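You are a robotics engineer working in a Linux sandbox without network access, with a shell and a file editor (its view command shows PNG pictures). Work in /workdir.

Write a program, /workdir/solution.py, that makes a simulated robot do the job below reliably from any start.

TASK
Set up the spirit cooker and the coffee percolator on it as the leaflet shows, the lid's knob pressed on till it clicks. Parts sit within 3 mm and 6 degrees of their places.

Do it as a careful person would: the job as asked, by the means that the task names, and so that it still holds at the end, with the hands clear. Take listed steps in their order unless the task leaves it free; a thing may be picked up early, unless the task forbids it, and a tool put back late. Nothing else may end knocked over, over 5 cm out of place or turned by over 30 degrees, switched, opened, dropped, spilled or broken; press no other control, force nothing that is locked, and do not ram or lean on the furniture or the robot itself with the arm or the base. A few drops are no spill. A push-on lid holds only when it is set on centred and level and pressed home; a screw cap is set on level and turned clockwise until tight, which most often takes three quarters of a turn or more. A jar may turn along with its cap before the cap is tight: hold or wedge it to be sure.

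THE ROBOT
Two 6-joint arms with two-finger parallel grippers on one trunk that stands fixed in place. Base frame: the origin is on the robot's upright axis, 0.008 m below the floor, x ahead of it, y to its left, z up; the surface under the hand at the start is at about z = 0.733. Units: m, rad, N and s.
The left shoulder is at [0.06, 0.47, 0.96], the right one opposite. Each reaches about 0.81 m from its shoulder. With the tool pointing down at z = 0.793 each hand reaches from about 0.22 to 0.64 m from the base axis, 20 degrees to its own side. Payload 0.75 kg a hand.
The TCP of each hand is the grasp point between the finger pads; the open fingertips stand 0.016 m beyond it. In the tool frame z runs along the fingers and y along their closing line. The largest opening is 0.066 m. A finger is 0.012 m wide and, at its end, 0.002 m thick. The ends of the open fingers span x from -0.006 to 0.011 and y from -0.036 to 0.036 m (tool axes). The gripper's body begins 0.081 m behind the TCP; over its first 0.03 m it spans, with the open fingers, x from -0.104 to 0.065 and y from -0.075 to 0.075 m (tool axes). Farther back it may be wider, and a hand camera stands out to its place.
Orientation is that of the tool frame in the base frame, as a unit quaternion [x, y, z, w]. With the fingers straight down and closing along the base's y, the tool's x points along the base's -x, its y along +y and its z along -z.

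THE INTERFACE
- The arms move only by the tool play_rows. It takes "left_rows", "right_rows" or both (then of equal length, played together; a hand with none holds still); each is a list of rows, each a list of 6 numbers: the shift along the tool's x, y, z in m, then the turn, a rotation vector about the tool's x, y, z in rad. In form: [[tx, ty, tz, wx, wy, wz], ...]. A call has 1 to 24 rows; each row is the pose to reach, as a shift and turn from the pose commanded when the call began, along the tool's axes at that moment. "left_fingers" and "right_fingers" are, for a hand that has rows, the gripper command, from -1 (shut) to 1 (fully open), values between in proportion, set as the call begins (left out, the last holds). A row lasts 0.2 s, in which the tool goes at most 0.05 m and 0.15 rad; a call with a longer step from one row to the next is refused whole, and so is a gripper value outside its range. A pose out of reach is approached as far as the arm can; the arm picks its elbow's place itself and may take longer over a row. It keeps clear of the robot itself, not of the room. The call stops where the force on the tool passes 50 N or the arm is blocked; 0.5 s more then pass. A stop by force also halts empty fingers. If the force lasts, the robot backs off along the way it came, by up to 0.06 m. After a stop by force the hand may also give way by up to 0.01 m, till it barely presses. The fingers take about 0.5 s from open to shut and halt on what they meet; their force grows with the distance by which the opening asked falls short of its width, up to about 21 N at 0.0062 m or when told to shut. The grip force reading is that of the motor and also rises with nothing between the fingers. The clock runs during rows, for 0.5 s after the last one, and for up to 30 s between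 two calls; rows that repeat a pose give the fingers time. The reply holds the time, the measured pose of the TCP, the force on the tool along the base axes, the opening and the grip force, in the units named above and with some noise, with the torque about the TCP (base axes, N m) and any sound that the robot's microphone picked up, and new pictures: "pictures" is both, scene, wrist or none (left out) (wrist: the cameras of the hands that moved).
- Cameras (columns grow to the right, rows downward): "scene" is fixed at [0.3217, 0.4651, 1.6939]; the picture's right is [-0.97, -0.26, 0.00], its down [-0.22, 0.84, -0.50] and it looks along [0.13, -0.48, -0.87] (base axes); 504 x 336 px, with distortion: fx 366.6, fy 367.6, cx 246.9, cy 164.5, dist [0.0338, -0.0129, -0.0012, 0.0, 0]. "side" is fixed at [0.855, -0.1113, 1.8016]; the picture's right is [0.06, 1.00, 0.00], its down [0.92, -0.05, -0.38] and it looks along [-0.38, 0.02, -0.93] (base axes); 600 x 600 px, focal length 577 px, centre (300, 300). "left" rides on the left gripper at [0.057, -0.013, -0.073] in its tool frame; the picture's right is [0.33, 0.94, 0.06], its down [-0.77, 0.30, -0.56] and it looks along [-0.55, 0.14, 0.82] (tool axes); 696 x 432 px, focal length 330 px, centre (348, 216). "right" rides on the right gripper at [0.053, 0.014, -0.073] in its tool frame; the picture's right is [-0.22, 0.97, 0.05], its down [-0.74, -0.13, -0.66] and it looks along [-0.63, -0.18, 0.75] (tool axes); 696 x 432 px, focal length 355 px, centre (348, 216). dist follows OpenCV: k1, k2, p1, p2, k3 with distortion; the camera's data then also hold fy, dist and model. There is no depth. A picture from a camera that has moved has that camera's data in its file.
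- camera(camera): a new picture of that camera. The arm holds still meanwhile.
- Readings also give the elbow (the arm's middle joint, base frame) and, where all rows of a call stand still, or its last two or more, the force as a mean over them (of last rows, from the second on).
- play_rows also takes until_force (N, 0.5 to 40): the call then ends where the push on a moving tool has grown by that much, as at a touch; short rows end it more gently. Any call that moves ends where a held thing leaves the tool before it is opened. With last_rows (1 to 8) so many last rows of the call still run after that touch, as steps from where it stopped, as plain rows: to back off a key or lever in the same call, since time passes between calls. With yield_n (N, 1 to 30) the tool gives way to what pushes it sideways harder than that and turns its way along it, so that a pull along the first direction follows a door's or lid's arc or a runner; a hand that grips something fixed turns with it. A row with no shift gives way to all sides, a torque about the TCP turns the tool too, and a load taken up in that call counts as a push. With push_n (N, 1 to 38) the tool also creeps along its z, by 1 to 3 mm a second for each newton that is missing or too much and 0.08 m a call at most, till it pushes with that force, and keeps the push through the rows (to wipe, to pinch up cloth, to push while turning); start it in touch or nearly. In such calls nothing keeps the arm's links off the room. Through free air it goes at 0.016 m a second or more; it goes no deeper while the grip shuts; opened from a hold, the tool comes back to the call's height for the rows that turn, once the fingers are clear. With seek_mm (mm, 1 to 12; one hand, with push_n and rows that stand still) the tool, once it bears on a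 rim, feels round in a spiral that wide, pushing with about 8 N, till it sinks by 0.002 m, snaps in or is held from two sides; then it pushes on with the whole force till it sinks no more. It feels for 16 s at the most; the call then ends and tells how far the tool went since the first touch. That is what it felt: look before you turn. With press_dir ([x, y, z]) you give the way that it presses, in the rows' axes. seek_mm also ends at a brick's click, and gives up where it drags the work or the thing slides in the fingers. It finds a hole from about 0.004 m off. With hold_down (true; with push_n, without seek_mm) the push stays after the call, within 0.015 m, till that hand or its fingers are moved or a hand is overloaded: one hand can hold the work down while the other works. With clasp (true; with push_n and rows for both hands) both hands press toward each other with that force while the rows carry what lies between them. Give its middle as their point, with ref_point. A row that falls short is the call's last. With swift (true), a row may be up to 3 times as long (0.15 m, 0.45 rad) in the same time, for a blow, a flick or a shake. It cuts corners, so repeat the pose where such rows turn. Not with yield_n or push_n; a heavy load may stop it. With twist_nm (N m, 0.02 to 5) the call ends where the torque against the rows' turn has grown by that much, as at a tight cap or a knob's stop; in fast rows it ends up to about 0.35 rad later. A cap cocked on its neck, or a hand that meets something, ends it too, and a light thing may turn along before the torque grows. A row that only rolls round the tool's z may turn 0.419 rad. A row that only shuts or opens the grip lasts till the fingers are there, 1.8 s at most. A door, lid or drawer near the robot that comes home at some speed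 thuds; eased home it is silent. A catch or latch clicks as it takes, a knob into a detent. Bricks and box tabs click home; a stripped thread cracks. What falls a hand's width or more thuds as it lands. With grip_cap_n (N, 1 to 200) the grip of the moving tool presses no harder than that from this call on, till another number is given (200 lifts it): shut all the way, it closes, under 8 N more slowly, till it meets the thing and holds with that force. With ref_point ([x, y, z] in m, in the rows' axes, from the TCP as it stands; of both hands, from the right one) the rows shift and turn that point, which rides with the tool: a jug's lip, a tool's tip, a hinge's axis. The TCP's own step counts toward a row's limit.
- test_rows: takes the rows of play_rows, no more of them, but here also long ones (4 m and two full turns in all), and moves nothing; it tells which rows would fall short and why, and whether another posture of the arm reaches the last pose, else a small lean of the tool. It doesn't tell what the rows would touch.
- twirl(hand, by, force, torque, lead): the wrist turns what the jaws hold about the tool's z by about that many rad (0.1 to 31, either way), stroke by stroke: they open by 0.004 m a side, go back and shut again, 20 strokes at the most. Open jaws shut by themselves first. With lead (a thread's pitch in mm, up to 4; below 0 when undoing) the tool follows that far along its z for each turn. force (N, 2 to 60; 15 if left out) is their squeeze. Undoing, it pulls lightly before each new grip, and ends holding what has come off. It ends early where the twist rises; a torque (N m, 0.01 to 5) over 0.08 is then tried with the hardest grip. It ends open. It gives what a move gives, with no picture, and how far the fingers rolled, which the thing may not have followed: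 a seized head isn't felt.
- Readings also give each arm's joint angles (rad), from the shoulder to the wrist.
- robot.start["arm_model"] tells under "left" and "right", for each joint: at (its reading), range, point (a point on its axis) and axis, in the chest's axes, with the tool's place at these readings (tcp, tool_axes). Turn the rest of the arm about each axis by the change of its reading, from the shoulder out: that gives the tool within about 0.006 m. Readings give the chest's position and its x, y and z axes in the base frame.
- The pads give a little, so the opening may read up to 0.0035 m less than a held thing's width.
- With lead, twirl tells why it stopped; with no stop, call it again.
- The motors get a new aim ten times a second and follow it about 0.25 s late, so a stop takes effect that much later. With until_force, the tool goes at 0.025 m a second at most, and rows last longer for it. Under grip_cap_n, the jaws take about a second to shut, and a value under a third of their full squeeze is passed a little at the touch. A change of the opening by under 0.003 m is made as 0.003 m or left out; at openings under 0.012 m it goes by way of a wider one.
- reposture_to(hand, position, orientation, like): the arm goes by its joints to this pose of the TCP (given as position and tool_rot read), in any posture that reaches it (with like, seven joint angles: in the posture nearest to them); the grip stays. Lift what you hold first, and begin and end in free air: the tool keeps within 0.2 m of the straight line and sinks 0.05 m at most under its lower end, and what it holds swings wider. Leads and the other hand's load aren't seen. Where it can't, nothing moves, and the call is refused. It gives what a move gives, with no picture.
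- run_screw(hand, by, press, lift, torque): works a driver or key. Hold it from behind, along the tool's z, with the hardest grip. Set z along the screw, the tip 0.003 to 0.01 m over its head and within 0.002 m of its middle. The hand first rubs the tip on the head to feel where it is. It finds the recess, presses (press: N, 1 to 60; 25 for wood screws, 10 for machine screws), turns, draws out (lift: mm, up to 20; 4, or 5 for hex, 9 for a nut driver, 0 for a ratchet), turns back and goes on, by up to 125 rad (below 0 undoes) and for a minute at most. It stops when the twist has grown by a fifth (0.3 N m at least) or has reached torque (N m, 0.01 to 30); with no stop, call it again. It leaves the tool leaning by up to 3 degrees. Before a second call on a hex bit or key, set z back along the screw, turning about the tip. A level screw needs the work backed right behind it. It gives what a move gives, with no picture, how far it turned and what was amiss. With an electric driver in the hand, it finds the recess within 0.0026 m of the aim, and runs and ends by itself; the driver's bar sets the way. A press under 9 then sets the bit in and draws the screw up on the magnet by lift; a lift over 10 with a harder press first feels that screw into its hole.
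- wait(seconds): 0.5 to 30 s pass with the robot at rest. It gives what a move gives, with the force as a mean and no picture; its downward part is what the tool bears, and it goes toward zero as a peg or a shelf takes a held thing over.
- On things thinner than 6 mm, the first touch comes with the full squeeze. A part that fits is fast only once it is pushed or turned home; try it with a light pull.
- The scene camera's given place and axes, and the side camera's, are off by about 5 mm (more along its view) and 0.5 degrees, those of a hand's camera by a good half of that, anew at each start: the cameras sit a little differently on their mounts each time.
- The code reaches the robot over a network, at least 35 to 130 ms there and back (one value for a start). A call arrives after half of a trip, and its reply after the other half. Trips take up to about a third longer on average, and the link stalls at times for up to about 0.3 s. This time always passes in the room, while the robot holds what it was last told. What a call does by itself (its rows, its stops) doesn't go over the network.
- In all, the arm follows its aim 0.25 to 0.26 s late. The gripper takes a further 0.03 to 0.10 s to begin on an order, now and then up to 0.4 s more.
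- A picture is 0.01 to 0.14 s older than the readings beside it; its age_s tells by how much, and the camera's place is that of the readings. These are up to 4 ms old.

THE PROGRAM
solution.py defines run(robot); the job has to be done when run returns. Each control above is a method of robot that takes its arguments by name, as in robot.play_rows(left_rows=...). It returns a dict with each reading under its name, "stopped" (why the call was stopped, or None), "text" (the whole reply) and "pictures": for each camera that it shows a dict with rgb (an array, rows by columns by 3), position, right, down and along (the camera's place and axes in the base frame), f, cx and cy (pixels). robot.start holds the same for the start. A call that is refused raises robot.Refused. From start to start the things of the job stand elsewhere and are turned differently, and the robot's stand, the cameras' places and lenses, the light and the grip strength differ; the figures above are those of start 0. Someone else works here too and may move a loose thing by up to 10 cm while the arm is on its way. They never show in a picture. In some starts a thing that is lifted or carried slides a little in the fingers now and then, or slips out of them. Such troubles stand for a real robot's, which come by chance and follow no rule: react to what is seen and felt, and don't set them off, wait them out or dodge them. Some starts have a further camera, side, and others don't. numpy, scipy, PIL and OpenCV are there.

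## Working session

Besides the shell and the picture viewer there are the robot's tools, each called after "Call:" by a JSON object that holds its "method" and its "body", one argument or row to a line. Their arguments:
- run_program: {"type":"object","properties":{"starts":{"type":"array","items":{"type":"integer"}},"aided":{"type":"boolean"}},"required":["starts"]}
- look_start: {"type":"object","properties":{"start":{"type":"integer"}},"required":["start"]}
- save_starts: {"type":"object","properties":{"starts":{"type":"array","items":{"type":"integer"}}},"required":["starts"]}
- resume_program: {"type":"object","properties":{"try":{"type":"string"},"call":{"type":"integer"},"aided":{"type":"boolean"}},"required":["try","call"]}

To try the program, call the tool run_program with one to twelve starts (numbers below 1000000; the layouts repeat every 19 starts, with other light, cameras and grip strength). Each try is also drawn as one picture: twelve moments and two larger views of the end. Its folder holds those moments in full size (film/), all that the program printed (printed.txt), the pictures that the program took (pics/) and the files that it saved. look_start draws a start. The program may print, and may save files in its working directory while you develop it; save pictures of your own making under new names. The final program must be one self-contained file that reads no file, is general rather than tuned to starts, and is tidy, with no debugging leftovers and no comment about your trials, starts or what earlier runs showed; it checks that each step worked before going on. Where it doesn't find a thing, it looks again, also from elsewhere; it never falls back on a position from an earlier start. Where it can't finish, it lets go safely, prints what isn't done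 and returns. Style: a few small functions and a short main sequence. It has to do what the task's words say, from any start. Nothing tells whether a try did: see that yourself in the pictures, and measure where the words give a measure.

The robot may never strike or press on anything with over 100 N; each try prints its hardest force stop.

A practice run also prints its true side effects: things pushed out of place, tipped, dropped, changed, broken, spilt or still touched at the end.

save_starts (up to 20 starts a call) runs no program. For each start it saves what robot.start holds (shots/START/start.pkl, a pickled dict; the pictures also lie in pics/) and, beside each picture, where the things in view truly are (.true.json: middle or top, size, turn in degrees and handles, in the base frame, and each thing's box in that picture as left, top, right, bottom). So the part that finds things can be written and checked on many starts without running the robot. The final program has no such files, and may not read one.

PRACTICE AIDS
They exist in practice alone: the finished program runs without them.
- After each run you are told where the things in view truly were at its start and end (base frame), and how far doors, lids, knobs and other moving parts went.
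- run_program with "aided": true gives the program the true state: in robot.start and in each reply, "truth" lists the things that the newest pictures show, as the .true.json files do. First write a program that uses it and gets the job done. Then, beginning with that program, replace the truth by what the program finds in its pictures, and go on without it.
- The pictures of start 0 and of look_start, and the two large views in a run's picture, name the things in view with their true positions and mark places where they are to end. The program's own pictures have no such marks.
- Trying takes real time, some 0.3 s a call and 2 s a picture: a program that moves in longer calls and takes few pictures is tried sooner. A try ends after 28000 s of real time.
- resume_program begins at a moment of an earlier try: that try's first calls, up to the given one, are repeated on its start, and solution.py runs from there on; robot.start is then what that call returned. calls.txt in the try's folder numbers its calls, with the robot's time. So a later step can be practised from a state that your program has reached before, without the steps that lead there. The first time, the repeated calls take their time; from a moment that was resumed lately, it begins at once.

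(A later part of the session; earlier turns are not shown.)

```bash
cd /workdir && cat src/10* src/20* src/30* src/40*
```

```text
"""Sets up the spirit cooker and the percolator on it.

Edge models of the parts are fitted to the hand cameras' pictures. One Kalman filter holds the
parts' poses together with the arms' calibration. Every part is picked, set into its seat and
looked at again before the next one is taken.
"""
from dataclasses import dataclass

import cv2
import numpy as np
from numpy.linalg import inv, norm
from scipy.spatial import ConvexHull
from scipy.spatial.transform import Rotation

MM = 1e-3
X, Y, Z = range(3)


# ---------------------------------------------------------------- geometry (poses are 4 x 4)

def shift(x=0., y=0., z=0.):
    pose = np.eye(4)
    pose[:3, 3] = x, y, z
    return pose


def turn(axis, angle):
    """Rotation about a coordinate axis; an array of angles gives an array of poses."""
    pose = np.tile(np.eye(4), np.shape(angle) + (1, 1))
    i, j = (axis + 1) % 3, (axis + 2) % 3
    pose[..., i, i] = pose[..., j, j] = np.cos(angle)
    pose[..., j, i], pose[..., i, j] = np.sin(angle), -np.sin(angle)
    return pose


def to_pose(vector):
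    pose = shift(*vector[:3])
    pose[:3, :3] = Rotation.from_rotvec(vector[3:6]).as_matrix()
    return pose


def to_vector(pose):
    return np.r_[pose[:3, 3], Rotation.from_matrix(pose[:3, :3]).as_rotvec()]


def adjoint(pose):
    """Carries a small shift and turn from the pose's own axes to the outer ones."""
    result = np.kron(np.eye(2), pose[:3, :3])
    result[:3, 3:] = np.cross(pose[:3, 3], pose[:3, :3].T).T
    return result


def apply(pose, points):
    return np.asarray(points) @ pose[:3, :3].T + pose[:3, 3]


def unit(vectors):
    return vectors / (norm(vectors, axis=-1, keepdims=True) + 1e-12)


def spins(count):
    return turn(Z, np.arange(count) * 2 * np.pi / count)


def heading(pose):
    return np.arctan2(pose[1, 0], pose[0, 0])


def tilt(pose):
    return np.arccos(np.clip(pose[..., 2, 2], -1, 1))


DOWN = turn(Y, np.pi)

# ---------------------------------------------------------------- solids (given in mm)

def trace(line):
    """Points about a millimetre apart along a polyline, and the steps between them."""
    line = np.array(line, float)
    points = np.vstack([np.linspace(a, b, int(norm(b - a)) + 1, endpoint=False)
                        for a, b in zip(line, line[1:])] + [line[-1:]]) * MM
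    return np.c_[(points[1:] + points[:-1]) / 2, np.diff(points, axis=0)]


def circle(radius, z, count=160):
    angle = np.linspace(0, 2 * np.pi, count + 1)
    return np.c_[radius * np.cos(angle), radius * np.sin(angle), np.full(count + 1, z)]


class Lathe:
    """A turned body: its profile is (radius, z, whether that ring shows as an edge)."""

    def __init__(self, *profile, pose=shift()):
        self.pose, self.profile = pose, np.array(profile)[:, :2] * MM
        self.wall = trace(self.profile / MM)
        rings = [circle(r, z, int(24 + 3 * r)) * MM for r, z, sharp in profile if sharp]
        self.rings = np.vstack([np.c_[ring[1:], np.diff(ring, axis=0)] for ring in rings] + [np.zeros((0, 6))])

    def edges(self, eye):
        """Rings and silhouette as rows of point and step."""
        eye = apply(inv(self.pose), eye)
        r, z, dr, dz = np.tile(self.wall, (2, 1)).T
        cosine = (r + (eye[2] - z) * dr / np.maximum(dz, 1e-9)) / np.hypot(*eye[:2])
        angle = np.arctan2(eye[1], eye[0]) + np.arccos(cosine.clip(-1, 1)) * np.repeat([1, -1], len(self.wall))
        c, s = np.cos(angle), np.sin(angle)
        edges = np.r_[self.rings, np.c_[r * c, r * s, z, dr * c, dr * s, dz][(abs(cosine) < 1) & (dz > 0)]]
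        return np.c_[apply(self.pose, edges[:, :3]), edges[:, 3:] @ self.pose[:3, :3].T]

    def hides(self, eye, points):
        eye, points = apply(inv(self.pose), eye), apply(inv(self.pose), points)
        ray, (r, z), (dr, dz) = points - eye, self.profile[:-1].T, np.diff(self.profile, axis=0).T + 1e-6
        r0, r1 = r + dr / dz * (eye[2] - z), dr / dz * ray[:, 2:]
        a = (ray[:, :2] ** 2).sum(1)[:, None] - r1 ** 2
        b = (ray[:, :2] @ eye[:2])[:, None] - r0 * r1
        square = b * b - a * (eye[:2] @ eye[:2] - r0 ** 2)
        along = (np.multiply.outer([-1, 1], np.sqrt(abs(square))) - b) / a
        height = (eye[2] + along * ray[:, 2:] - z) / dz
        return ((square > 0) & (abs(along - .5) < .5) & (abs(height - .5) < .5)).any((0, 2))


class Block:
    """A convex body and the lines on it that show as edges."""

    def __init__(self, corners, lines=()):
        self.planes = ConvexHull(np.array(corners) * MM).equations
        self.lines = np.vstack([trace(line) for line in lines] + [np.zeros((0, 6))])

    def edges(self, eye):
        return self.lines

    def hides(self, eye, points):
        rate = (points - eye) @ self.planes[:, :3].T + 1e-12
        along = -(self.planes @ np.r_[eye, 1]) / rate
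        return np.where(rate < 0, along, 0).max(1) < np.where(rate > 0, along, 1).min(1)


def tube(radius, *way):
    """Cylinders along a way in the x-z plane."""
    return [Lathe((radius, 0, 0), (radius, np.hypot(x1 - x0, z1 - z0), 0),
                  pose=shift(x0 * MM, 0, z0 * MM) @ turn(Y, np.arctan2(x1 - x0, z1 - z0)))
            for (x0, z0), (x1, z1) in zip(way, way[1:])]


def socket(pose):
    def rectangle(x0, x1, y, z):
        return apply(pose, [(x0, -y, z), (x1, -y, z), (x1, y, z), (x0, y, z), (x0, -y, z)])
    foot, top = rectangle(36.4, 62.1, 5.2, 38.8), rectangle(36.4, 62.1, 5.2, 50)
    return Block(np.r_[foot, top], [foot, top, rectangle(37.9, 60.7, 3.6, 50), *zip(foot[1:], top[1:])])


def plate(half, outline, pieces):
    """A flat part in the x-z plane; pieces are the corner numbers of its convex parts."""
    front, back = (np.insert(np.array(outline + outline[:1], float), 1, y, axis=1) for y in (-half, half))
    lines = [front, back, *zip(front[1:], back[1:])]
    return [Block(np.r_[front[piece], back[piece]], () if i else lines) for i, piece in enumerate(pieces)]
# ---------------------------------------------------------------- the parts (mm, at nominal size)

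@dataclass(eq=False)
class Kind:
    name: str
    colour: str
    solids: list
    bulk: list              # upright rings that the hand must miss: x, y, top, inner and outer radius
    grip: tuple             # where the fingertips go: x, y, z; they close along y
    width: float            # thickness there
    opening: float          # of the fingers before and after
    seat: tuple = None      # the part that bears it, and its place on that one: x, z
    depth: float = 0        # how far it sinks from first touch to its seat
    symmetry: int = 0       # number of like turns about its axis; 0 if it is round

    def __post_init__(self):
        self.radius = (abs(self.bulk[0][0]) + self.bulk[0][4]) * MM
        self.height = max(ring[2] for ring in self.bulk) * MM
        self.headings = spins(18)[:18 // self.symmetry if self.symmetry and self.radius > .02 else 1]


BASE = Kind('base', 'steel', [
    Lathe((72.5, 0, 1), (72.5, 29.1, 1), (69.4, 29.2, 1), (69.4, 37.1, 0), (66.8, 38.8, 1), (27, 38.8, 1),
          (25.7, 37.2, 1)), *map(socket, spins(3))],
    [(0, 0, 39, 25, 73)] + [(*apply(spin, (x, 0, 50)), 0, 7) for spin in spins(3) for x in (41, 49, 57)],
    (0, 49, 24), 45, 66, symmetry=3)
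BURNER = Kind('burner', 'brass', [
    Lathe((0, 0, 0), (24.2, 0, 1), (24.2, 26.8, 0), (29, 26.8, 0), (29, 27.1, 1), (24.9, 27.1, 1),
          (24.9, 39.2, 1), (22.1, 42, 1), (16.3, 42, 1), (16.3, 27.7, 1), (0, 27.7, 0))],
    [(0, 0, 42, 0, 29)], (0, 0, 29.5), 50, 66, (BASE, 0, 13), 26)
REST = Kind('pot rest', 'black', plate(
    1.9, [(-3.6, 0), (15.5, 0), (15.5, 50), (8.7, 50), (4.8, 42.5), (4.8, 36.4), (-15.5, 36.4), (-15.5, 31),
          (-3.6, 21.2)], [[0, 1, 5, 8], [1, 2, 3, 4, 5], [5, 6, 7, 8]]),
    [(-13, 0, 37, 0, 3), (-7, 0, 37, 0, 3), (0, 0, 37, 0, 3), (7, 0, 50, 0, 3), (13, 0, 50, 0, 3)],
    (7, 0, 26), 4, 15, (BASE, 43.3, 38.8), 11.2, symmetry=1)
SHIELD = Kind('wind shield', 'orange', [Lathe((73, 0, 1), (73, 66, 1), (70, 66, 1), (70, 0, 1))],
              [(0, 0, 66, 70, 73)], (0, 71.5, 46), 3, 24, (BASE, 0, 29.2), 10)
POT = Kind('pot', 'blue', [
    Lathe((0, 0, 0), (45.4, 0, 1), (45.9, 3, 0), (45.9, 97, 1), (43.7, 97, 1), (43.7, 3, 0), (0, 3, 0)),
    *tube(5.3, (46, 85), (70, 85), (76.7, 78), (76.7, 49), (70, 42.5), (46, 38.5)),
    *tube(6, (-46, 57), (-72, 85))],
    [(0, 0, 97, 43.7, 46), (54, 0, 91, 0, 8), (65, 0, 91, 0, 8), (76, 0, 91, 0, 8), (-56, 0, 80, 0, 9), (-69, 0, 91, 0, 9)],
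    (0, 44.8, 77), 3, 24, (BASE, 0, 75.2), 14, symmetry=1)
STEM = Kind('stem', 'steel', [
    Lathe((0, 0, 0), (41.5, 0, 0), (41.5, 4, 1), (4.6, 14, 0), (4.6, 48, 0), (7.6, 48, 0), (7.6, 49, 1),
          (4.6, 49, 0), (4.6, 85.7, 0), (3.4, 88, 1), (0, 88, 0))],
    [(0, 0, 14, 0, 42), (0, 0, 88, 0, 5)], (0, 0, 70), 9, 28, (POT, 0, 3), 94)
BASKET = Kind('basket', 'steel', [
    Lathe((0, 0, 0), (36.7, 0, 1), (36.7, 29, 1), (34.1, 29, 1), (34.1, 3, 1), (8.7, 3, 0), (8.7, 38.5, 1),
          (5.1, 38.5, 1), (5.1, 0, 0))],
    [(0, 0, 29, 0, 37), (0, 0, 39, 0, 9)], (0, 0, 23), 17, 32, (STEM, 0, 49), 45)
LID = Kind('lid', 'blue', [
    Lathe((42, 0, 0), (42, 8, 0), (47.4, 8, 0), (47.4, 10.5, 1), (12.1, 15.3, 1), (12.1, 29.1, 1),
          (8.6, 29.1, 1), (8.6, 34.2, 0), (7.2, 35.7, 1), (0, 35.7, 0))],
    [(0, 0, 16, 0, 48), (0, 0, 36, 0, 12)], (0, 0, 18), 24, 44, (POT, 0, 89), 8)
KNOB = Kind('knob', 'brass', [
    Lathe((0, 0, 0), (14, 0, 1), (14.5, 8.9, 0), (14.5, 14.6, 0), (10.7, 23, 1), (0, 23, 0))],
    [(0, 0, 23, 0, 15)], (0, 0, 5), 29, 48, (LID, 0, 29.1), 7)

LEAFLET = [BASE, BURNER, REST, REST, REST, SHIELD, POT, STEM, BASKET, LID, KNOB]
RACK = 8 * MM
# ---------------------------------------------------------------- what is known, and how well

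class Belief:
    """Kalman filter over the parts' common scale and the poses of all frames."""

    def __init__(self):
        self.frames, self.scale, self.cov = [], 1., np.array([[.03 ** 2]])

    def between(self, frame, other):
        """Pose of frame in other, and how that pose and the scale depend on the errors."""
        rate = adjoint(inv(frame.pose)) @ (frame.rate() - other.rate())
        return inv(other.pose) @ frame.pose, np.r_[rate, np.eye(1, len(self.cov))]

    def update(self, rate, error, noise):
        gain = self.cov @ rate.T @ inv(rate @ self.cov @ rate.T + noise)
        step, keep = gain @ error, np.eye(len(gain)) - gain @ rate
        self.cov = keep @ self.cov @ keep.T + gain @ noise @ gain.T
        self.scale += step[0]
        for frame in self.frames:
            frame.local = frame.local @ to_pose(step[frame.index])


class Frame:
    """A frame whose pose in its parent is uncertain; its joint, if it has one, is known."""

    def __init__(self, belief, parent, local, sigma):
        self.belief, self.parent, self.local, self.joint = belief, parent, local, shift()
        self.index = slice(len(belief.cov), len(belief.cov) + 6)
        belief.cov = np.pad(belief.cov, (0, 6))
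        belief.frames.append(self)
        self.loosen(np.diag(sigma) ** 2)

    @property
    def pose(self):
        return (self.parent.pose @ self.local if self.parent else self.local) @ self.joint

    def rate(self):
        rate = self.parent.rate() if self.parent else np.zeros((6, len(self.belief.cov)))
        rate[:, self.index] = adjoint(self.pose @ inv(self.joint))
        return rate

    def loosen(self, spread):
        self.belief.cov[self.index, self.index] += spread

    def forget(self, sigma, keep=0.):
        """Lets what is known of this frame's own error fade."""
        self.belief.cov[self.index] *= keep
        self.belief.cov[:, self.index] *= keep
        self.loosen(np.diag(sigma) ** 2 * (1 - keep ** 2))

    def attach(self, parent):
        """From now on the frame moves with another parent."""
        self.local, rate = self.belief.between(self, parent)
        change = np.eye(len(self.belief.cov))
        change[self.index] = rate[:6]
        self.parent, self.belief.cov = parent, change @ self.belief.cov @ change.T

    def expect(self, local, sigma):
        """Takes in that the frame has about this pose in its parent."""
        rate = np.eye(len(self.belief.cov))[self.index]
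        self.belief.update(rate, to_vector(inv(self.local) @ local), np.diag(sigma) ** 2)


class Part(Frame):
    def __init__(self, belief, table, kind):
        super().__init__(belief, table, shift(), np.zeros(6))
        self.kind, self.score, self.found, self.seated = kind, 0., False, False
        self.inserted = False
```

```bash
cd /workdir && cat src/50* src/60* src/70*
```

```text
# ---------------------------------------------------------------- pictures

@dataclass
class Fit:
    error: np.ndarray               # shift, turn and change of scale that bring the model onto the picture
    score: float = 0.               # share of the model's edges that the picture shows
    length: float = 0.              # of the model's edges, in pixels
    measured: np.ndarray = None     # the error by the picture alone
    noise: np.ndarray = None        # and its covariance


class Picture:
    """A picture with its edge points, indexed by place and direction."""
    BINS = 12

    def __init__(self, data):
        self.rgb, self.focal = data['rgb'].astype(np.float32), data['f']
        self.centre, self.size = np.array([data['cx'], data['cy']]) - .5, np.array(self.rgb.shape[1::-1])
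        self.random = np.random.default_rng(0)
        smooth = cv2.GaussianBlur(np.sqrt(self.rgb + 10), (0, 0), .8)
        gx, gy = cv2.Scharr(smooth, -1, 1, 0) / 32, cv2.Scharr(smooth, -1, 0, 1) / 32
        xx, xy, yy = (gx * gx).sum(2), (gx * gy).sum(2), (gy * gy).sum(2)
        strength, angle = np.sqrt((xx + yy + np.hypot(xx - yy, 2 * xy)) / 2), np.arctan2(2 * xy, xx - yy) / 2
        grid, normal = np.dstack(np.indices(angle.shape, np.float32)[::-1]), np.dstack([np.cos(angle), np.sin(angle)])
        before, after = (cv2.remap(strength, grid + side * normal, None, cv2.INTER_LINEAR) for side in (-1, 1))
        ridge = (strength > before) & (strength >= after) & (strength > .15)
        offset = (after - before)[ridge] / (2 * (2 * strength - before - after)[ridge])
        self.points = np.r_[[[1e4, 1e4]], grid[ridge] + offset[:, None] * normal[ridge]]
        self.weights = np.r_[0, np.minimum(1, strength[ridge] / .6)]
        self.nearest = np.zeros((2, self.BINS) + angle.shape, np.int32)
        for strong, direction in np.ndindex(2, self.BINS):
            chosen = ridge & (strength > .35 * strong) & (np.cos(2 * angle - direction * 2 * np.pi / self.BINS) > .7)
            labels = cv2.distanceTransformWithLabels(np.uint8(~chosen), cv2.DIST_L2, 5, labelType=cv2.DIST_LABEL_PIXEL)[1]
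            self.nearest[strong, direction] = np.r_[0, np.flatnonzero(chosen[ridge]) + 1][labels]

    def project(self, points):
        return points[..., :2] / np.maximum(points[..., 2:], 1e-3) * self.focal + self.centre

    def inside(self, pixels):
        return ((pixels > 3) & (pixels < self.size - 4)).all(-1)

    def coloured(self, colour):
        red, green, blue = np.moveaxis(cv2.blur(self.rgb, (2, 2)) + 4, 2, 0)
        return {'steel': (blue > .68 * red) & (blue < 1.25 * red) & (green > 50),
                'brass': (blue < .55 * red) & (green > .45 * red),
                'orange': (green < .62 * red) & (blue < .5 * red),
                'blue': blue > 1.08 * red,
                'black': (red < .48 * np.percentile(red, 85)) & (blue > .5 * red)}[colour]

    def match(self, pixels, normals, reach):
        """For model points: distance to the nearest edge of their direction, and how well it fits."""
        column, row = np.moveaxis((pixels + .5).astype(int).clip(0, self.size - 1), -1, 0)
        direction = np.round(np.arctan2(normals[:, 1], normals[:, 0]) * self.BINS / np.pi).astype(int) % self.BINS
        index = self.nearest[int(reach > 2), direction, row, column]
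        gap = self.points[index] - pixels
        across = gap[..., 0] * normals[:, 0] + gap[..., 1] * normals[:, 1]
        along = gap[..., 0] * normals[:, 1] - gap[..., 1] * normals[:, 0]
        return across, self.weights[index] * np.exp(-(across ** 2 + along ** 2 / 4) / (2 * reach ** 2))

    def sample(self, pose, edges):
        """Evenly spread pixels on the edges, their normals, how they move with the pose, and the length."""
        start = self.project(apply(pose, edges[:, :3]))
        step = self.project(apply(pose, edges[:, :3] + edges[:, 3:])) - start
        length = np.cumsum(norm(step, axis=1))
        chosen = np.searchsorted(length, np.linspace(0, length[-1], int(np.clip(length[-1] / 3, 20, 160))))
        points, seen = edges[chosen, :3], apply(pose, edges[chosen, :3])
        rate = (pose[:2, :3] - (seen[:, :2] / seen[:, 2:])[..., None] * pose[2, :3]) * self.focal / seen[:, 2:, None]
        rate = np.dstack([rate, np.cross(points[:, None], rate), rate @ points[..., None]])
        return start[chosen], unit(step[chosen])[:, ::-1] * [1, -1], rate, length[-1]

    def fit(self, outline, pose, spread, rounds=2):
        """Fits outline(pose), a model's visible edges, starting from many guesses within the spread."""
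        result, prior = Fit(np.zeros(7)), inv(spread)
        for again in range(rounds):
            moved = pose @ to_pose(result.error)
            edges = outline(moved) * (1 + result.error[6])
            if len(edges) < 25:
                return Fit(result.error)
            pixels, normals, rate, length = self.sample(moved, edges)
            slope = (normals[:, None] @ rate)[:, 0]

            def rated(steps, reach):
                across, weight = self.match(pixels + np.tensordot(steps, rate, (1, 2)), normals, reach)
                total = steps + result.error
                return across, weight, weight.mean(1) - .002 * (total @ prior * total).sum(1)

            doubt = np.sqrt((slope @ spread * slope).sum(1).mean())
            narrow = min(1, 1.5 / doubt) if again else 1
            steps = self.random.normal(size=(int(np.clip(10 * (doubt * narrow) ** 2, 30, 900)), 7))
            steps = np.r_[np.zeros((1, 7)), steps @ np.linalg.cholesky(spread).T * narrow]
            wide = np.clip(doubt * narrow / 5, 1.5, 6)
            steps = steps[np.argsort(-rated(steps, wide)[2])[:12]]
            for reach in np.geomspace(wide, .8, 7):
                across, weight, _ = rated(steps, reach)
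                weighted = slope.T * (weight / (2 * reach ** 2))[:, None]
                pull = weighted @ across[..., None] - ((steps + result.error) @ prior)[..., None]
                steps = steps + np.linalg.solve(weighted @ slope + prior, pull)[..., 0]
            scores = rated(steps, 1.)[2]
            best = scores.argmax()
            error, noise = result.error + steps[best], inv(weighted[best] @ slope + np.eye(7))
            result = Fit(error, scores[best], length, error + noise @ prior @ error, noise)
        return result
# ---------------------------------------------------------------- the arms

AXES = Z, Y, Y, Z, Y, Z
LINKS = [shift(), shift(), shift(.05955, 0, .3), shift(z=.3), shift(), shift(z=.1997)]
LINK_DOUBT = np.array([(4, 4, 4, 5, 5, 15), (0, 0, 0, 2, 15, 0), (1, 1, 1, 3, 15, 3), (1, 1, 1, 3, 3, 35),
                       (0, 0, 0, 3, 35, 0), (.5, .5, 1, 3, 3, 35)]) * MM
WOBBLE = np.array([.6, .6, .6, 4, 4, 4]) * MM
LIMITS = np.array([(-2.5, -1.5, .3, -2.9, .15, -3.), (2.5, 1.2, 2.9, 2.9, 2.18, 3.)])
PLAY = np.array([2.5, 16, 4, 2.5, 2.5, 2.5]) * MM    # how far friction makes each joint trail its aim
PAD = np.array([3.5, 0, 9]) * MM                     # where the fingers bear on a part
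OPEN = 66 * MM
FINGER = [(10.5, -1, 17.5), (-2, -1, 17.5), (11, 3.5, 17.5), (-2, 3.5, 17.5), (21, 4, -42), (-23, 4, -42),
          (24, 29, -42), (-23, 29, -42), (30, 28, -48), (30, 8, -48), (30, 28, -80), (-23, 4, -80)]
FINGER_EDGES = np.vstack([trace([(8.35, 0, 15.2), (-.1, 0, 15.1), (-20.47, 5.6, -42)]),
                          trace([(9.37, 1.95, 16.06), (21.42, 26.4, -42)])])
FINGERS = {side: [Block(np.multiply(FINGER, (1, side, 1)))] for side in (-1, 1)}
PALM = [Block([(x, y, z) for x, half in ((-104, 25), (-30, 75), (65, 75)) for y in (-half, half) for z in (-81, -150)])]


class Trouble(Exception):
    """A step did not go as planned."""


class Arm:
    def __init__(self, robot, belief, side):
        self.robot, self.side, self.load = robot, side, None
        self.sign = 1 if side == 'left' else -1
        self.shoulder = np.array([.06, .47 * self.sign, .96])
        self.links = [Frame(belief, None, shift(*self.shoulder), LINK_DOUBT[0])]
        for link, sigma in zip(LINKS[1:], LINK_DOUBT[1:]):
            self.links.append(Frame(belief, self.links[-1], link, sigma))
        self.tool = Frame(belief, self.links[-1], shift(), WOBBLE)
        self.lead, self.last_view = np.zeros(6), np.zeros(6)
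        self.read(robot.start)
        self.mount = inv(self.forward(self.angles)) @ self.camera_pose(robot.start['pictures'][side])
        self.camera = Frame(belief, self.tool, self.mount, np.array([2, 2, 4, 5, 5, 5]) * MM)

    @staticmethod
    def camera_pose(data):
        axes = Rotation.from_matrix(np.c_[data['right'], data['down'], data['along']])
        return to_pose(np.r_[data['position'], axes.as_rotvec()])

    def forward(self, angles, joints=6):
        """Pose that the robot itself reckons from the joint angles."""
        pose = shift(*self.shoulder)
        for i in range(joints):
            pose = pose @ LINKS[i] @ turn(AXES[i], angles[..., i])
        return pose

    def inverse(self, pose):
        """Joint angles for poses, elbow up; the arm stretches toward a pose that it cannot reach."""
        wrist = (pose @ inv(LINKS[5]))[..., :3, 3] - self.shoulder
        upper, crank, fore = norm(LINKS[2][:3, 3]), np.arctan2(*LINKS[2][[0, 2], 3]), LINKS[3][2, 3]
        bend = np.arccos(np.clip(((wrist ** 2).sum(-1) - upper ** 2 - fore ** 2) / (2 * upper * fore), -1, 1))
        x, y, z = np.moveaxis(wrist, -1, 0)
        waist, elbow = np.arctan2(y, x), bend + crank
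        lift = np.arctan2(np.hypot(x, y), z) - np.arctan2(fore * np.sin(bend), upper + fore * np.cos(bend)) - crank
        m = turn(Y, -lift - elbow) @ turn(Z, -waist) @ pose
        return np.stack([waist, lift, elbow, np.arctan2(m[..., 1, 2], m[..., 0, 2]), tilt(m),
                         np.arctan2(m[..., 2, 1], -m[..., 2, 0])], -1)

    def solve(self, pose):
        """Joint angles that truly bring the tool to the pose, by the calibration found so far."""
        angles = self.inverse(pose)
        for _ in range(5):
            reached = shift()
            for link, axis, angle in zip(self.links, AXES, angles):
                reached = reached @ link.local @ turn(axis, angle)
            angles = self.inverse(self.forward(angles) @ inv(reached @ self.tool.local) @ pose)
        return angles

    def set_angles(self, angles):
        self.angles = angles
        for link, axis, angle in zip(self.links, AXES, angles):
            link.joint = turn(axis, angle)

    def read(self, reply):
        rotation = Rotation.from_quat(reply[f'{self.side}_tool_rot']).as_rotvec()
        self.set_angles(self.inverse(to_pose(np.r_[reply[f'{self.side}_position'], rotation])))
        self.width, self.force = reply[f'{self.side}_width'], np.array(reply[f'{self.side}_force'])

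    def picture(self):
        data = self.robot.camera(camera=self.side)['pictures'][self.side]
        self.set_angles(self.inverse(self.camera_pose(data) @ inv(self.mount)))
        keep = .85 * np.exp(-norm(self.angles - self.last_view) / 1.5)
        self.tool.forget(WOBBLE, keep)
        self.tool.local, self.last_view = to_pose(keep * to_vector(self.tool.local)), self.angles
        return Picture(data)

    def play(self, rows, opening=None, **options):
        options[f'{self.side}_rows'] = np.array(rows).tolist()
        if opening is not None:
            options[f'{self.side}_fingers'] = float(np.clip(2 * opening / OPEN - 1, -1, 1))
        reply = self.robot.play_rows(**options)
        self.read(reply)
        if reply['stopped']:
            self.lead = np.zeros(6)
            raise Trouble(f"the {self.side} arm was stopped: {reply['stopped']}")
        return reply

    def follow(self, path, opening=None):
        """Moves through a list of joint angles, with each joint's aim leading by its friction."""
        aims, last = [self.angles + self.lead], self.angles
        for angles in np.clip(path, *LIMITS):
            self.lead, last = np.clip(self.lead + 2 * (angles - last), -PLAY, PLAY), angles
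            way = self.forward(np.linspace(aims[-1], angles + self.lead, 9))
            steps = 8 * np.array([to_vector(inv(a) @ b) for a, b in zip(way, way[1:])])
            count = int(max(norm(steps[:, :3], axis=1).max() / .04, norm(steps[:, 3:], axis=1).max() / .135)) + 1
            aims += list(np.linspace(aims[-1], angles + self.lead, count + 1)[1:])
        poses = self.forward(np.array(aims))
        for i in range(0, len(poses) - 1, 24):
            self.play([to_vector(inv(poses[i]) @ pose) for pose in poses[i + 1:i + 25]], opening)
        self.lead = np.clip(aims[-1] - self.angles, -PLAY, PLAY)

    def rise(self, height, pace=.02):
        """Straight up or down, by so much a row."""
        heights = np.linspace(0, height, int(abs(height) / pace) + 2)[1:]
        self.follow([self.solve(shift(z=z) @ self.tool.pose) for z in heights])

    def set_fingers(self, opening):
        self.play(np.zeros((4, 6)), opening)

    def bodies(self):
        """Poses and solids of the hand."""
        pose = self.tool.pose
        return [(pose, PALM)] + [(pose @ shift(y=side * self.width / 2), FINGERS[side]) for side in FINGERS]
# ---------------------------------------------------------------- seeing

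GOOD, SURE = .42, .55       # least score of a fit where a part is expected, and elsewhere
FILL = {'steel': .65, 'brass': .35, 'orange': .25, 'blue': .5, 'black': .55}     # usual share of the colour


class Scene:
    def __init__(self, robot):
        self.belief = Belief()
        self.table = Frame(self.belief, None, shift(z=.728), [0, 0, .012, 0, 0, 0])
        self.arms = [Arm(robot, self.belief, side) for side in ('left', 'right')]
        self.parts = [Part(self.belief, self.table, kind) for kind in LEAFLET]
        self.rack = []

    def part(self, kind):
        return next(part for part in self.parts if part.kind is kind)

    def other(self, arm):
        return self.arms[arm is self.arms[0]]

    def take(self, arm, part, grip):
        """The shut fingers have centred the part and turned it flat against them."""
        part.attach(arm.tool)
        pads = adjoint(inv(part.local) @ shift(*PAD))
        part.loosen(pads @ np.diag(np.array([.6, 3, .6, 50, 25, 50]) * MM) ** 2 @ pads.T)
        error = to_vector(shift(*-PAD) @ inv(grip) @ inv(part.local) @ shift(*PAD))
        rate = inv(pads) @ np.eye(len(self.belief.cov))[part.index]
        self.belief.update(rate[[1, 3, 5]], error[[1, 3, 5]], np.diag([.3 * MM, .02, .015]) ** 2)
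        arm.load = part

    def leave(self, arm, bearer):
        """The part is let go on its bearer; both may have shifted a little."""
        part, arm.load = arm.load, None
        part.attach(bearer)
        part.loosen(np.diag(np.array([1.2, 1.2, 1.5, 30, 30, 30]) * MM) ** 2)
        if bearer is self.table:
            part.expect(shift(*part.local[:2, 3]) @ turn(Z, heading(part.local)), [1, 1, 3e-4, .002, .002, 1])
        else:
            self.part(BASE).loosen(np.diag(np.array([1, 1, 0, 0, 0, 15]) * MM) ** 2)

    def look(self, arm):
        """Takes a picture, corrects the belief by it and returns the parts that it shows."""
        return Sight(self, arm).study()


class Sight:
    """One picture of the scene."""

    def __init__(self, scene, arm):
        self.scene, self.belief, self.arm, self.picture = scene, scene.belief, arm, arm.picture()

    def study(self):
        if self.arm.width > .06:
            self.check_fingers()
        parts = sorted(self.scene.parts, key=lambda part: -part.kind.radius)
        seen = [part for part in parts if part.found and self.track(part)]
        missing = dict.fromkeys(part.kind for part in parts if not part.found)
        finds = sorted((find for kind in missing for find in self.search(kind)), key=lambda find: -find[0])
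        return seen + [part for find in finds if (part := self.adopt(*find))]

    def outline(self, kind, but=None):
        """Function that gives a kind's edges at a pose, less those that something hides."""
        back, grow = inv(self.arm.camera.pose), np.diag([self.belief.scale] * 3 + [1])
        hands = [(inv(back @ pose), solids) for arm in self.scene.arms for pose, solids in arm.bodies()]
        others = [(back @ part.pose @ grow, part) for part in self.scene.parts if part.found and but and part is not but]

        def visible(pose, alone=False):
            pose = pose @ grow
            edges = np.vstack([solid.edges(inv(pose)[:3, 3]) for solid in kind.solids])
            points = apply(pose, edges[:, :3])
            rays = unit(points)
            points -= .7 * MM * rays
            shown = np.flatnonzero(self.picture.inside(self.picture.project(points)) | alone)
            near = [(inv(where), part.kind.solids) for where, part in others
                    if norm(np.cross(rays[::5], where[:3, 3]), axis=1).min() < np.hypot(part.kind.radius, part.kind.height)]
            for into, solids in (hands + near) * (not alone) + [(inv(pose), kind.solids)]:
                for solid in solids:
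                    shown = shown[~solid.hides(into[:3, 3], apply(into, points[shown]))]
            return edges[shown] * self.belief.scale
        return visible

    def check_fingers(self):
        """The open fingers show where the camera sits on the hand."""
        edges = FINGER_EDGES + [0, self.arm.width / 2, 0, 0, 0, 0]
        edges = np.r_[edges, edges * [1, -1, 1, 1, -1, 1]]
        pose, rate = self.belief.between(self.arm.tool, self.arm.camera)
        edges, rate[6] = edges[self.picture.inside(self.picture.project(apply(pose, edges[:, :3])))], 0
        noise = np.diag(np.array([.2, .2, .3, 3, 3, 3, 1]) * MM) ** 2
        fit = self.picture.fit(lambda _: edges, pose, rate @ self.belief.cov @ rate.T + noise, 3)
        if fit.score > .5:
            self.belief.update(rate, fit.measured, fit.noise + noise)

    def track(self, part):
        """Measures a part where it is expected. One that should show there and does not is lost."""
        pose, rate = self.belief.between(part, self.arm.camera)
        noise = np.diag(np.r_[1, 1, 2, [1 / part.kind.radius] * 4] * .15 * MM) ** 2
        spread = rate @ self.belief.cov @ rate.T + noise
        slack = np.diag(np.array([2, 2, .3, 5, 5, 30, 0]) * MM) ** 2
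        fit = self.picture.fit(self.outline(part.kind, part), pose, spread + slack, 3)
        shown = fit.length * pose[2, 3] / self.picture.focal / (2 * np.pi * part.kind.radius)
        mistakable = part.kind is REST and spread[1, 1] > (6 * MM) ** 2
        if shown < .5 or fit.score < GOOD or mistakable:
            part.found = shown < .8 or part.parent is not self.scene.table
            return False
        if fit.measured @ inv(spread + fit.noise) @ fit.measured > 22:
            part.loosen(slack[:6, :6])
        self.belief.update(rate, fit.measured, fit.noise + noise)
        part.score = fit.score
        return True

    def search(self, kind):
        """Scores and poses of what looks like this kind, anywhere on the table."""
        picture, outline, mask = self.picture, self.outline(kind), self.picture.coloured(kind.colour)
        table = inv(self.arm.camera.pose) @ self.scene.table.pose
        spread = np.diag(np.array([18, 18, 6, 20, 20, 200, 5]) * MM) ** 2
        rough = []
        for x, y in np.mgrid[.2:.86:.05, -.8:.61:.05].reshape(2, -1).T:
            pose = table @ shift(x, y, RACK * (kind is REST))
            middle = apply(pose, [0, 0, kind.height / 2])
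            pixel, zoom = picture.project(middle), picture.focal / middle[2]
            if picture.inside(pixel) and norm(middle) < .6:
                low, high = (np.int32(pixel + side * zoom * (.025 + kind.radius / 2)).clip(0) for side in (-1, 1))
                if mask[low[1]:high[1], low[0]:high[0]].sum() > (.5 * zoom * kind.radius) ** 2:
                    rough += [self.rate(kind, outline, mask, pose @ spin, spread, 1)
                              for spin in spins(12 if kind is REST else 1)]
        spread[:2, :2] /= 50
        finds = []
        for score, _, pose in sorted(rough, key=lambda find: -find[0])[:15]:
            if score > .3 and (kind is REST or all(norm((pose - other)[:3, 3]) > .01 for *_, other in finds)):
                finds.append(max((self.rate(kind, outline, mask, pose @ spin, spread, 3) for spin in kind.headings),
                                 key=lambda find: find[0]))
        return [find for find in finds if find[0] > SURE]

    def rate(self, kind, outline, mask, pose, spread, rounds):
        """Fits a kind near a pose; the score also asks for its colour and for a telling view."""
        fit = self.picture.fit(outline, pose, spread, rounds)
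        pose = pose @ to_pose(fit.error)
        if fit.score < .3 or not len(edges := outline(pose)):
            return 0., kind, pose
        area = np.zeros(mask.shape, np.uint8)
        cv2.fillConvexPoly(area, cv2.convexHull(np.int32(self.picture.project(apply(pose, edges[:, :3])) + .5)), 1)
        factors = [mask[area > 0].mean() / FILL[kind.colour], len(edges) / len(outline(pose, alone=True)) / .85]
        if kind is REST:        # seen edge on, it is like a joint between planks
            factors.append(abs(unit(pose[:3, 3]) @ pose[:3, 1]) / .2)
        if kind is STEM:        # unlike the basket, it has no dark bore at its top
            column, row = np.int32(self.picture.project(apply(pose, [0, 0, kind.height])) + .5).clip(0, self.picture.size - 1)
            factors.append(self.picture.rgb[row, column].sum() / self.picture.rgb[area > 0].sum(1).mean() / .7)
        return fit.score * np.minimum(factors, 1).prod(), kind, pose

    def adopt(self, score, kind, pose):
        """Puts a missing part where something like it was found, unless a likelier part is there."""
        part = next((part for part in self.scene.parts if part.kind is kind and not part.found), None)
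        world = self.arm.camera.pose @ pose
        rivals = [other for other in self.scene.parts if other.found
                  and norm((other.pose - world)[:2, 3]) < .85 * max(kind.radius, other.kind.radius)]
        if not part or any(other.kind is kind or other.parent is not self.scene.table or other.score > score
                           for other in rivals):
            return None
        for other in rivals:
            other.found = False
        part.parent, part.seated = self.scene.table, False
        part.local = shift(*world[:2, 3], RACK * self.belief.scale * (kind is REST)) @ turn(Z, heading(world))
        part.forget([.04, .04, .0003, .002, .002, .2 if kind.symmetry else 1e-4])
        expected, rate = self.belief.between(part, self.arm.camera)
        self.belief.update(rate[:3], to_vector(inv(expected) @ pose)[:3], np.eye(3) * .002 ** 2
                           + np.outer(*[inv(pose)[:3, 3]] * 2) * .03 ** 2)
        part.found = self.track(part)
        return part if part.found else None
```

```bash
cd /workdir && cat src/80* src/90*
```

```text
# ---------------------------------------------------------------- planning

LEANS = turn(Y, -np.arange(-.6, 1.01, .1)) @ DOWN


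def hand_discs(opening):
    """The underside of the hand as level discs: x, y, z in the tool frame, and radius."""
    levels = [(16, -1, 9, 0, 2), (2, -6, 12, 1, 8), (-12, -11, 15, 3, 14), (-27, -16, 18, 4, 20),
              (-42, -21, 22, 6, 27), (-58, -21, 28, 6, 28)]
    fingers = [(x, side * (y + opening / MM / 2), z, 1) for z, x0, x1, y0, y1 in levels
               for x in (x0, (x0 + x1) / 2, x1) for y in (y0, y1) for side in (-1, 1)]
    palm = [(x, y, -81, 19) for x in (-20, 15, 48) for y in (-58, -29, 0, 29, 58)]
    bracket = [(x, y, -81, 19) for x in (-87, -55) for y in (-15, 15)]
    return np.array(fingers + palm + bracket + [(45, 0, -140, 40), (-80, 0, -130, 30)]) * MM


def obstacles(scene, but):
    """Upright rings: x, y, z of the top, inner and outer radius."""
    size = scene.belief.scale * MM
    return np.array(scene.rack + [(*apply(part.pose, ring[:3]), *ring[3:])
                                  for part in scene.parts if part.score and part is not but
                                  for ring in np.array(part.kind.bulk) * size]).reshape(-1, 5)


def arm_balls(arm, angles):
    """Centres of balls of about 5 cm radius that hold forearm and hand."""
    elbow, wrist = (arm.forward(angles, joints)[..., None, :3, 3] for joints in (3, 4))
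    hand = np.array([(0, 0, -.02, 1), (.02, -.035, -.1, 1), (.02, .035, -.1, 1), (-.065, 0, -.11, 1)])
    return np.concatenate([wrist + (elbow - wrist) * np.linspace(0, 1, 5)[:, None],
                           (hand @ np.swapaxes(arm.forward(angles), -1, -2))[..., :3]], -2)


def clearance(scene, arm, poses, angles, discs, but=None):
    """For each tool pose, the least gap to parts, table and other arm."""
    balls, rings = arm_balls(arm, angles), obstacles(scene, but)
    points = np.concatenate([discs[:, :3] @ poses[:, :3, :3].swapaxes(1, 2) + poses[:, None, :3, 3],
                             balls[:, :5] - [0, 0, .04]], 1)
    radii = np.r_[discs[:, 3], [.04] * 5]
    gap = (points[..., 2] - scene.table.pose[2, 3] + .01 * (radii < .002)).min(1)
    for x, y, top, inner, outer in rings:
        apart = np.hypot(points[..., 0] - x, points[..., 1] - y)
        gap = np.minimum(gap, np.maximum(np.maximum(apart - outer, inner - apart) - radii, points[..., 2] - top).min(1))
    other = scene.other(arm)
    return np.minimum(gap, norm(balls[:, :, None] - arm_balls(other, other.angles), axis=-1).min((1, 2)) - .125)


def effort(scene, arm, poses, opening, lift, but=None):
    """How awkward each tool pose is to come down to from so far above; infinite if it cannot be done."""
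    shape, poses = poses.shape[:-2], poses.reshape(-1, 4, 4)
    _, first, copies = np.unique((poses.reshape(-1, 16) @ np.sqrt(np.arange(2, 18) * np.pi + 1)).round(8), True, True)
    poses, cost = poses[first], 0.
    for height in lift, 0:
        angles = arm.inverse(shift(z=height) @ poses)
        margin = np.minimum(angles - LIMITS[0], LIMITS[1] - angles) - [0, .04, .22, .1, .08, .15]
        strain = (1 - margin / [.3, .1, .4, .5, .3, .4]).clip(0) ** 2
        cost = cost + np.where((margin > 0).all(1), strain.sum(1), np.inf)
    cost += np.where((poses @ [0, 0, -.081, 1])[:, 0] > .265, 2 * tilt(poses @ DOWN) ** 2, np.inf)
    cost += .1 * angles[:, 3] ** 2 + .03 * angles[:, 5] ** 2
    able = np.isfinite(cost)
    gap = clearance(scene, arm, poses[able], angles[able], hand_discs(opening), but)
    cost[able] += np.where(gap > -.002, 4 * np.exp(-gap / .008), np.inf)
    return cost[copies].reshape(shape)


def grips(kind, scale):
    """Tool poses, in the part's frame, that hold it."""
    x, y, z = np.multiply(kind.grip, scale * MM)
    around = spins(1 if kind is REST else 24)
    if kind is POT:         # clear of handle and spout
        around = around[abs(around[:, 0, 0]) > .7]
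    holds = shift(x, y, z + 7 * MM) @ spins(2 if x or y else 1)[:, None] @ LEANS @ shift(*-PAD)
    return (around[:, None, None] @ holds).reshape(-1, 4, 4)


def seats(scene, part):
    """Poses in which the part would sit right on its bearer."""
    kind, x, z = part.kind.seat
    size, bearer = scene.belief.scale * MM, scene.part(kind)
    poses = bearer.pose @ spins(3 if part.kind.symmetry else 24) @ shift(x * size, 0, z * size)
    if part.kind is POT:    # handle square to one of the rests
        poses = poses @ turn(Z, -np.pi / 2)
    taken = [other.pose for other in scene.parts if other.kind is part.kind and other.seated and other is not part]
    return np.array([pose for pose in poses if all(norm((pose - other)[:2, 3]) > .02 for other in taken)])


def transfer_costs(scene, part, goals):
    """Grips, and the effort by arm, grip and goal of bringing the part there."""
    kind, holds = part.kind, grips(part.kind, scene.belief.scale)
    return holds, np.array([effort(scene, arm, part.pose @ holds, kind.opening * MM, .05, part)[:, None]
                            + effort(scene, arm, goals @ holds[:, None], kind.opening * MM, kind.depth * MM + .025, part)
                            for arm in scene.arms])


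def choose_transfer(scene, part, goals, extra=0.):
    holds, costs = transfer_costs(scene, part, goals)
    costs = costs + extra
    if not np.isfinite(costs).any():
        raise Trouble(f'no hand can carry the {part.kind.name} to its place')
    arm, hold, goal = np.unravel_index(costs.argmin(), costs.shape)
    return scene.arms[arm], holds[hold], goal


def spots_for(scene, part):
    """Points among the parts, hence on the table, and this part's gap there to each of the others."""
    others = [other for other in scene.parts if other.score and other is not part]
    places = np.array([other.pose[:2, 3] for other in others])
    radii = np.array([{REST: .035, POT: .07}.get(other.kind, other.kind.radius) for other in others])
    low, high = places.min(0) + [part.kind.radius - .03, 0], [scene.part(BASE).pose[0, 3] + .06, places[:, 1].max()]
    spots = np.mgrid[low[0]:high[0]:.01, low[1]:high[1]:.01].reshape(2, -1).T
    return spots, dict(zip(others, (norm(spots[:, None] - places, axis=2) - radii - part.kind.radius).T))


def crowding(gap):
    return 14 * np.exp(-gap / .02)


def choose_station(scene):
    """Where both hands can work on the base, and the parts that are in the way there."""
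    spots, gaps = spots_for(scene, scene.part(BASE))
    cost = sum(crowding(gap).clip(0, None if part.kind is REST else 5) for part, gap in gaps.items())
    for arm in scene.arms:
        fetches_rests = arm.sign * max((part.pose[1, 3] for part in gaps if part.kind is REST), key=abs) > 0
        cost += (2000 if fetches_rests else 700) * (norm(spots - arm.shoulder[:2], axis=1) - .55).clip(0) ** 2
    best = cost.argmin()
    return spots[best], [part for part, gap in gaps.items() if crowding(gap[best]) > 5 and part.kind is not REST]


def side_spots(scene, part, station):
    """Poses on the table for a part that has to make room, and their costs."""
    spots, gaps = spots_for(scene, part)
    cost = sum(map(crowding, gaps.values())) + 5 * norm(spots - part.pose[:2, 3], axis=1)
    cost += crowding(norm(spots - station, axis=1) - BASE.radius - part.kind.radius - .03)
    best = cost.argsort()[:40:8]
    turns = spins(24)
    return np.concatenate([shift(*spot) @ turns for spot in spots[best]]), cost[best].repeat(len(turns))


def station_turns(scene, station):
    """Poses on the table for the base, and what each costs when the rests go in."""
    poses = shift(*station) @ spins(24)
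    sockets = scene.table.pose @ poses @ shift(REST.seat[1] * MM, 0, REST.seat[2] * MM)
    cost = sum(transfer_costs(scene, part, sockets)[1].min((0, 1)).clip(0, 30) for part in scene.parts if part.kind is REST)
    return poses, np.tile(cost.reshape(3, 8).mean(0), 3)


def travel(scene, arm, pose, opening=None):
    """Up, across and down to the pose, as high as it takes to pass over everything."""
    discs, load = hand_discs(max(arm.width, opening or 0)), arm.load
    if load:
        discs = np.r_[discs, [(*apply(load.local, [x, y, 0]), outer) for x, y, *_, outer in np.array(load.kind.bulk) * MM]]
    ends = arm.forward(np.array([arm.angles, arm.solve(pose)]))
    best = None
    for height in np.arange(ends[:, 2, 3].min(), max(1.15, ends[:, 2, 3].min() + .01), .02):
        up, down = (arm.inverse(np.linspace(end, shift(z=max(0, height - end[2, 3])) @ end, 4)).clip(*LIMITS) for end in ends)
        across = np.linspace(up[-1], down[-1], 40)
        gap = clearance(scene, arm, arm.forward(across), across, discs, load).min()
        if best is None or gap > best[0] + .002:
            best = gap, up, down
        if gap > .035:
            break
    gap, up, down = best
    if gap < -.005:
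        raise Trouble(f'the {arm.side} arm has no free way')
    for path in up[1:], down[-1:], down[-2::-1]:
        if abs(path[-1] - arm.angles).max() > .03:
            arm.follow(path, opening)


def park(scene, arm):
    if arm.sign * arm.tool.pose[1, 3] < .38 or arm.tool.pose[2, 3] < .98:
        travel(scene, arm, shift(.35, .45 * arm.sign, 1.02) @ DOWN, OPEN)


def view(scene, arm, target, distance, dislike):
    """Looks at a point from where dislike(direction of sight) and effort are least; returns what is seen."""
    poses = np.tile((spins(24)[:, None] @ LEANS).reshape(-1, 4, 4), (3, 1, 1))
    farther = np.repeat([0, .05, .1], len(poses) // 3)
    cameras = poses @ arm.mount
    sight = cameras[:, :3, :3] @ unit([0, -.2, 1])      # beside the fingers
    poses[:, :3, 3] = target - (distance + farther)[:, None] * sight - cameras[:, :3, 3]
    cost = effort(scene, arm, shift(z=-.02) @ poses, OPEN, .02) + dislike(sight) + 15 * farther
    if not np.isfinite(cost.min()):
        return []
    travel(scene, arm, poses[cost.argmin()], OPEN)
    return scene.look(arm)
# ---------------------------------------------------------------- skills

SURVEY = [(.42, .12), (.42, -.16), (.42, -.45), (.36, .3), (.58, .22), (.6, -.5), (.6, -.2), (.3, -.3),
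          (.3, .05), (.55, .02), (.45, -.62), (.5, .45), (.3, -.08), (.7, -.35)]


def survey(scene):
    """Looks over the table until every part is found, first where a lost one was last."""
    lost = [tuple(part.pose[:2, 3]) for part in scene.parts if part.score and not part.found]
    for x, y in lost + SURVEY:
        if all(part.found for part in scene.parts):
            return
        arm = scene.arms[int(y < 0)]
        park(scene, scene.other(arm))
        view(scene, arm, apply(scene.table.pose, [x, y, 0]), .38, lambda sight: 12 * sight[:, 2])


def align(arm, goal, point, tolerance=.7 * MM):
    """Corrects the tool until a point of it is right over where it is at the goal."""
    for _ in range(8):
        error = apply(goal, point) - apply(arm.tool.pose, point)
        if norm(error[:2]) < tolerance and abs(error[2]) < 3 * MM and norm(to_vector(inv(goal) @ arm.tool.pose)[3:]) < .02:
            return
        arm.follow([arm.solve(shift(z=max(0, -error[2] - 6 * MM) / 4) @ goal)])


def lower(arm, goal):
    """Straight down to the goal in short steps; returns how far above it the tool is held up."""
    stalls, force = 0, arm.force[2]
    while (gap := (arm.tool.pose - goal)[2, 3]) > MM and stalls < 2 and arm.force[2] - force < 15:
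        step = min(gap, np.clip(gap / 4, 4 * MM, 7 * MM))
        arm.follow([arm.solve(shift(z=gap - share * step) @ goal) for share in (.5, 1)])
        stalls = stalls + 1 if (arm.tool.pose - goal)[2, 3] > gap - step / 3 else 0
    return gap


def sight(scene, arm, part):
    """Looks at a part; it has to be there, and about where it was."""
    before = part.pose
    if part not in scene.look(arm) or norm(to_vector(inv(before) @ part.pose) * [1, 1, 1, 0, 0, .1]) > .025:
        raise Trouble(f'the {part.kind.name} is not where it was')


def pick(scene, arm, part, grip):
    kind = part.kind
    over = shift(z=kind.height - kind.grip[2] * MM + .01)
    park(scene, scene.other(arm))
    if kind is REST:
        view(scene, arm, apply(part.pose, [0, 0, .025]), .17, lambda ray: -5 * abs(ray @ part.pose[:3, 1]).clip(0, .6))
    travel(scene, arm, shift(z=.045) @ over @ part.pose @ grip, OPEN)
    sight(scene, arm, part)
    arm.follow([arm.solve(shift(z=.02) @ over @ part.pose @ grip)], kind.opening * MM)
    align(arm, over @ part.pose @ grip, PAD, 2 * MM)
    sight(scene, arm, part)
    align(arm, over @ part.pose @ grip, PAD, 1.2 * MM)
    if lower(arm, part.pose @ grip) > 5 * MM:
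        raise Trouble(f'the fingers do not get down to the {kind.name}')
    align(arm, part.pose @ grip, PAD, 1.2 * MM)
    arm.set_fingers(0)
    if not .4 * kind.width < arm.width / MM < kind.width + 7:
        raise Trouble(f'the {kind.name} is not between the fingers')
    scene.take(arm, part, grip)
    arm.rise(.03 + (kind.depth * MM if part.inserted else 0), .008)


def let_go(scene, arm, bearer):
    part = arm.load
    scene.leave(arm, bearer)
    arm.follow([arm.angles] + [arm.solve(shift(z=2 * MM) @ arm.tool.pose)] * 3, part.kind.opening * MM)
    arm.rise(.04, .007)


def nearest(poses, pose):
    return poses[norm(poses - pose, axis=(1, 2)).argmin()]


def place(scene, arm, part, goals, depth):
    """Lowers the held part onto the handiest of goals(), which are read anew after each look."""
    kind, other = part.kind, scene.other(arm)
    hover, entry = (shift(z=depth + gap) for gap in (.022, .005))
    cost = effort(scene, arm, goals() @ inv(part.local), kind.opening * MM, hover[2, 3], part)
    chosen = goals()[cost.argmin()]

    def aim():
        return nearest(goals(), chosen) @ inv(part.local)

    travel(scene, arm, shift(z=.015) @ hover @ aim())
    for _ in range(4):
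        scene.look(arm)
        align(arm, hover @ aim(), part.local[:3, 3], 3 * MM)
        if depth:
            view(scene, other, part.pose[:3, 3], .24,
                 lambda ray: 6 * (ray[:, 2] + .6) ** 2 - 3 * abs(ray @ part.pose[:3, 1]) * (kind is REST))
            scene.look(arm)
        align(arm, entry @ aim(), part.local[:3, 3])
        if lower(arm, shift(z=-4 * MM) @ aim()) < 7 * MM:
            return
        arm.rise((hover @ aim() - arm.tool.pose)[2, 3], .008)
    raise Trouble(f'the {kind.name} does not go into its seat')


def carry(scene, part, spots, costs):
    """Moves a part to the best of some poses on the table."""
    arm, grip, best = choose_transfer(scene, part, scene.table.pose @ spots, costs)
    pick(scene, arm, part, grip)
    place(scene, arm, part, lambda: scene.table.pose @ spots[[best]], 0)
    let_go(scene, arm, scene.table)
    sight(scene, arm, part)


def move_base(scene):
    """Carries the base to where both hands can work on it."""
    station, in_the_way = choose_station(scene)
    for part in in_the_way:
        carry(scene, part, *side_spots(scene, part, station))
    carry(scene, scene.part(BASE), *station_turns(scene, station))
    scene.part(BASE).seated = True


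def assemble(scene, part):
    """Brings a part to its seat and checks that it sits there."""
    arm, grip, _ = choose_transfer(scene, part, seats(scene, part))
    pick(scene, arm, part, grip)
    place(scene, arm, part, lambda: seats(scene, part), part.kind.depth * MM * scene.belief.scale)
    let_go(scene, arm, scene.part(part.kind.seat[0]))
    scene.look(arm)
    scene.look(scene.other(arm))
    error = to_vector(inv(nearest(seats(scene, part), part.pose)) @ part.pose)
    if norm(error[:3]) > 3 * MM or norm(error[3:5]) > .08:
        raise Trouble(f'the {part.kind.name} does not sit right')
    part.seated = True


def free_hands(scene):
    for arm in scene.arms:
        if arm.load:
            let_go(scene, arm, scene.table)
        else:
            arm.set_fingers(max(arm.width + .01, .02))
            arm.rise(.04)


def run(robot):
    scene = Scene(robot)
    for part in scene.parts:
        for _ in range(4):
            try:
                survey(scene)
                move_base(scene) if part.kind is BASE else assemble(scene, part)
                break
            except Trouble as trouble:
                print(trouble)
                free_hands(scene)
        else:
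            break
    for arm in scene.arms:
        park(scene, arm)
```

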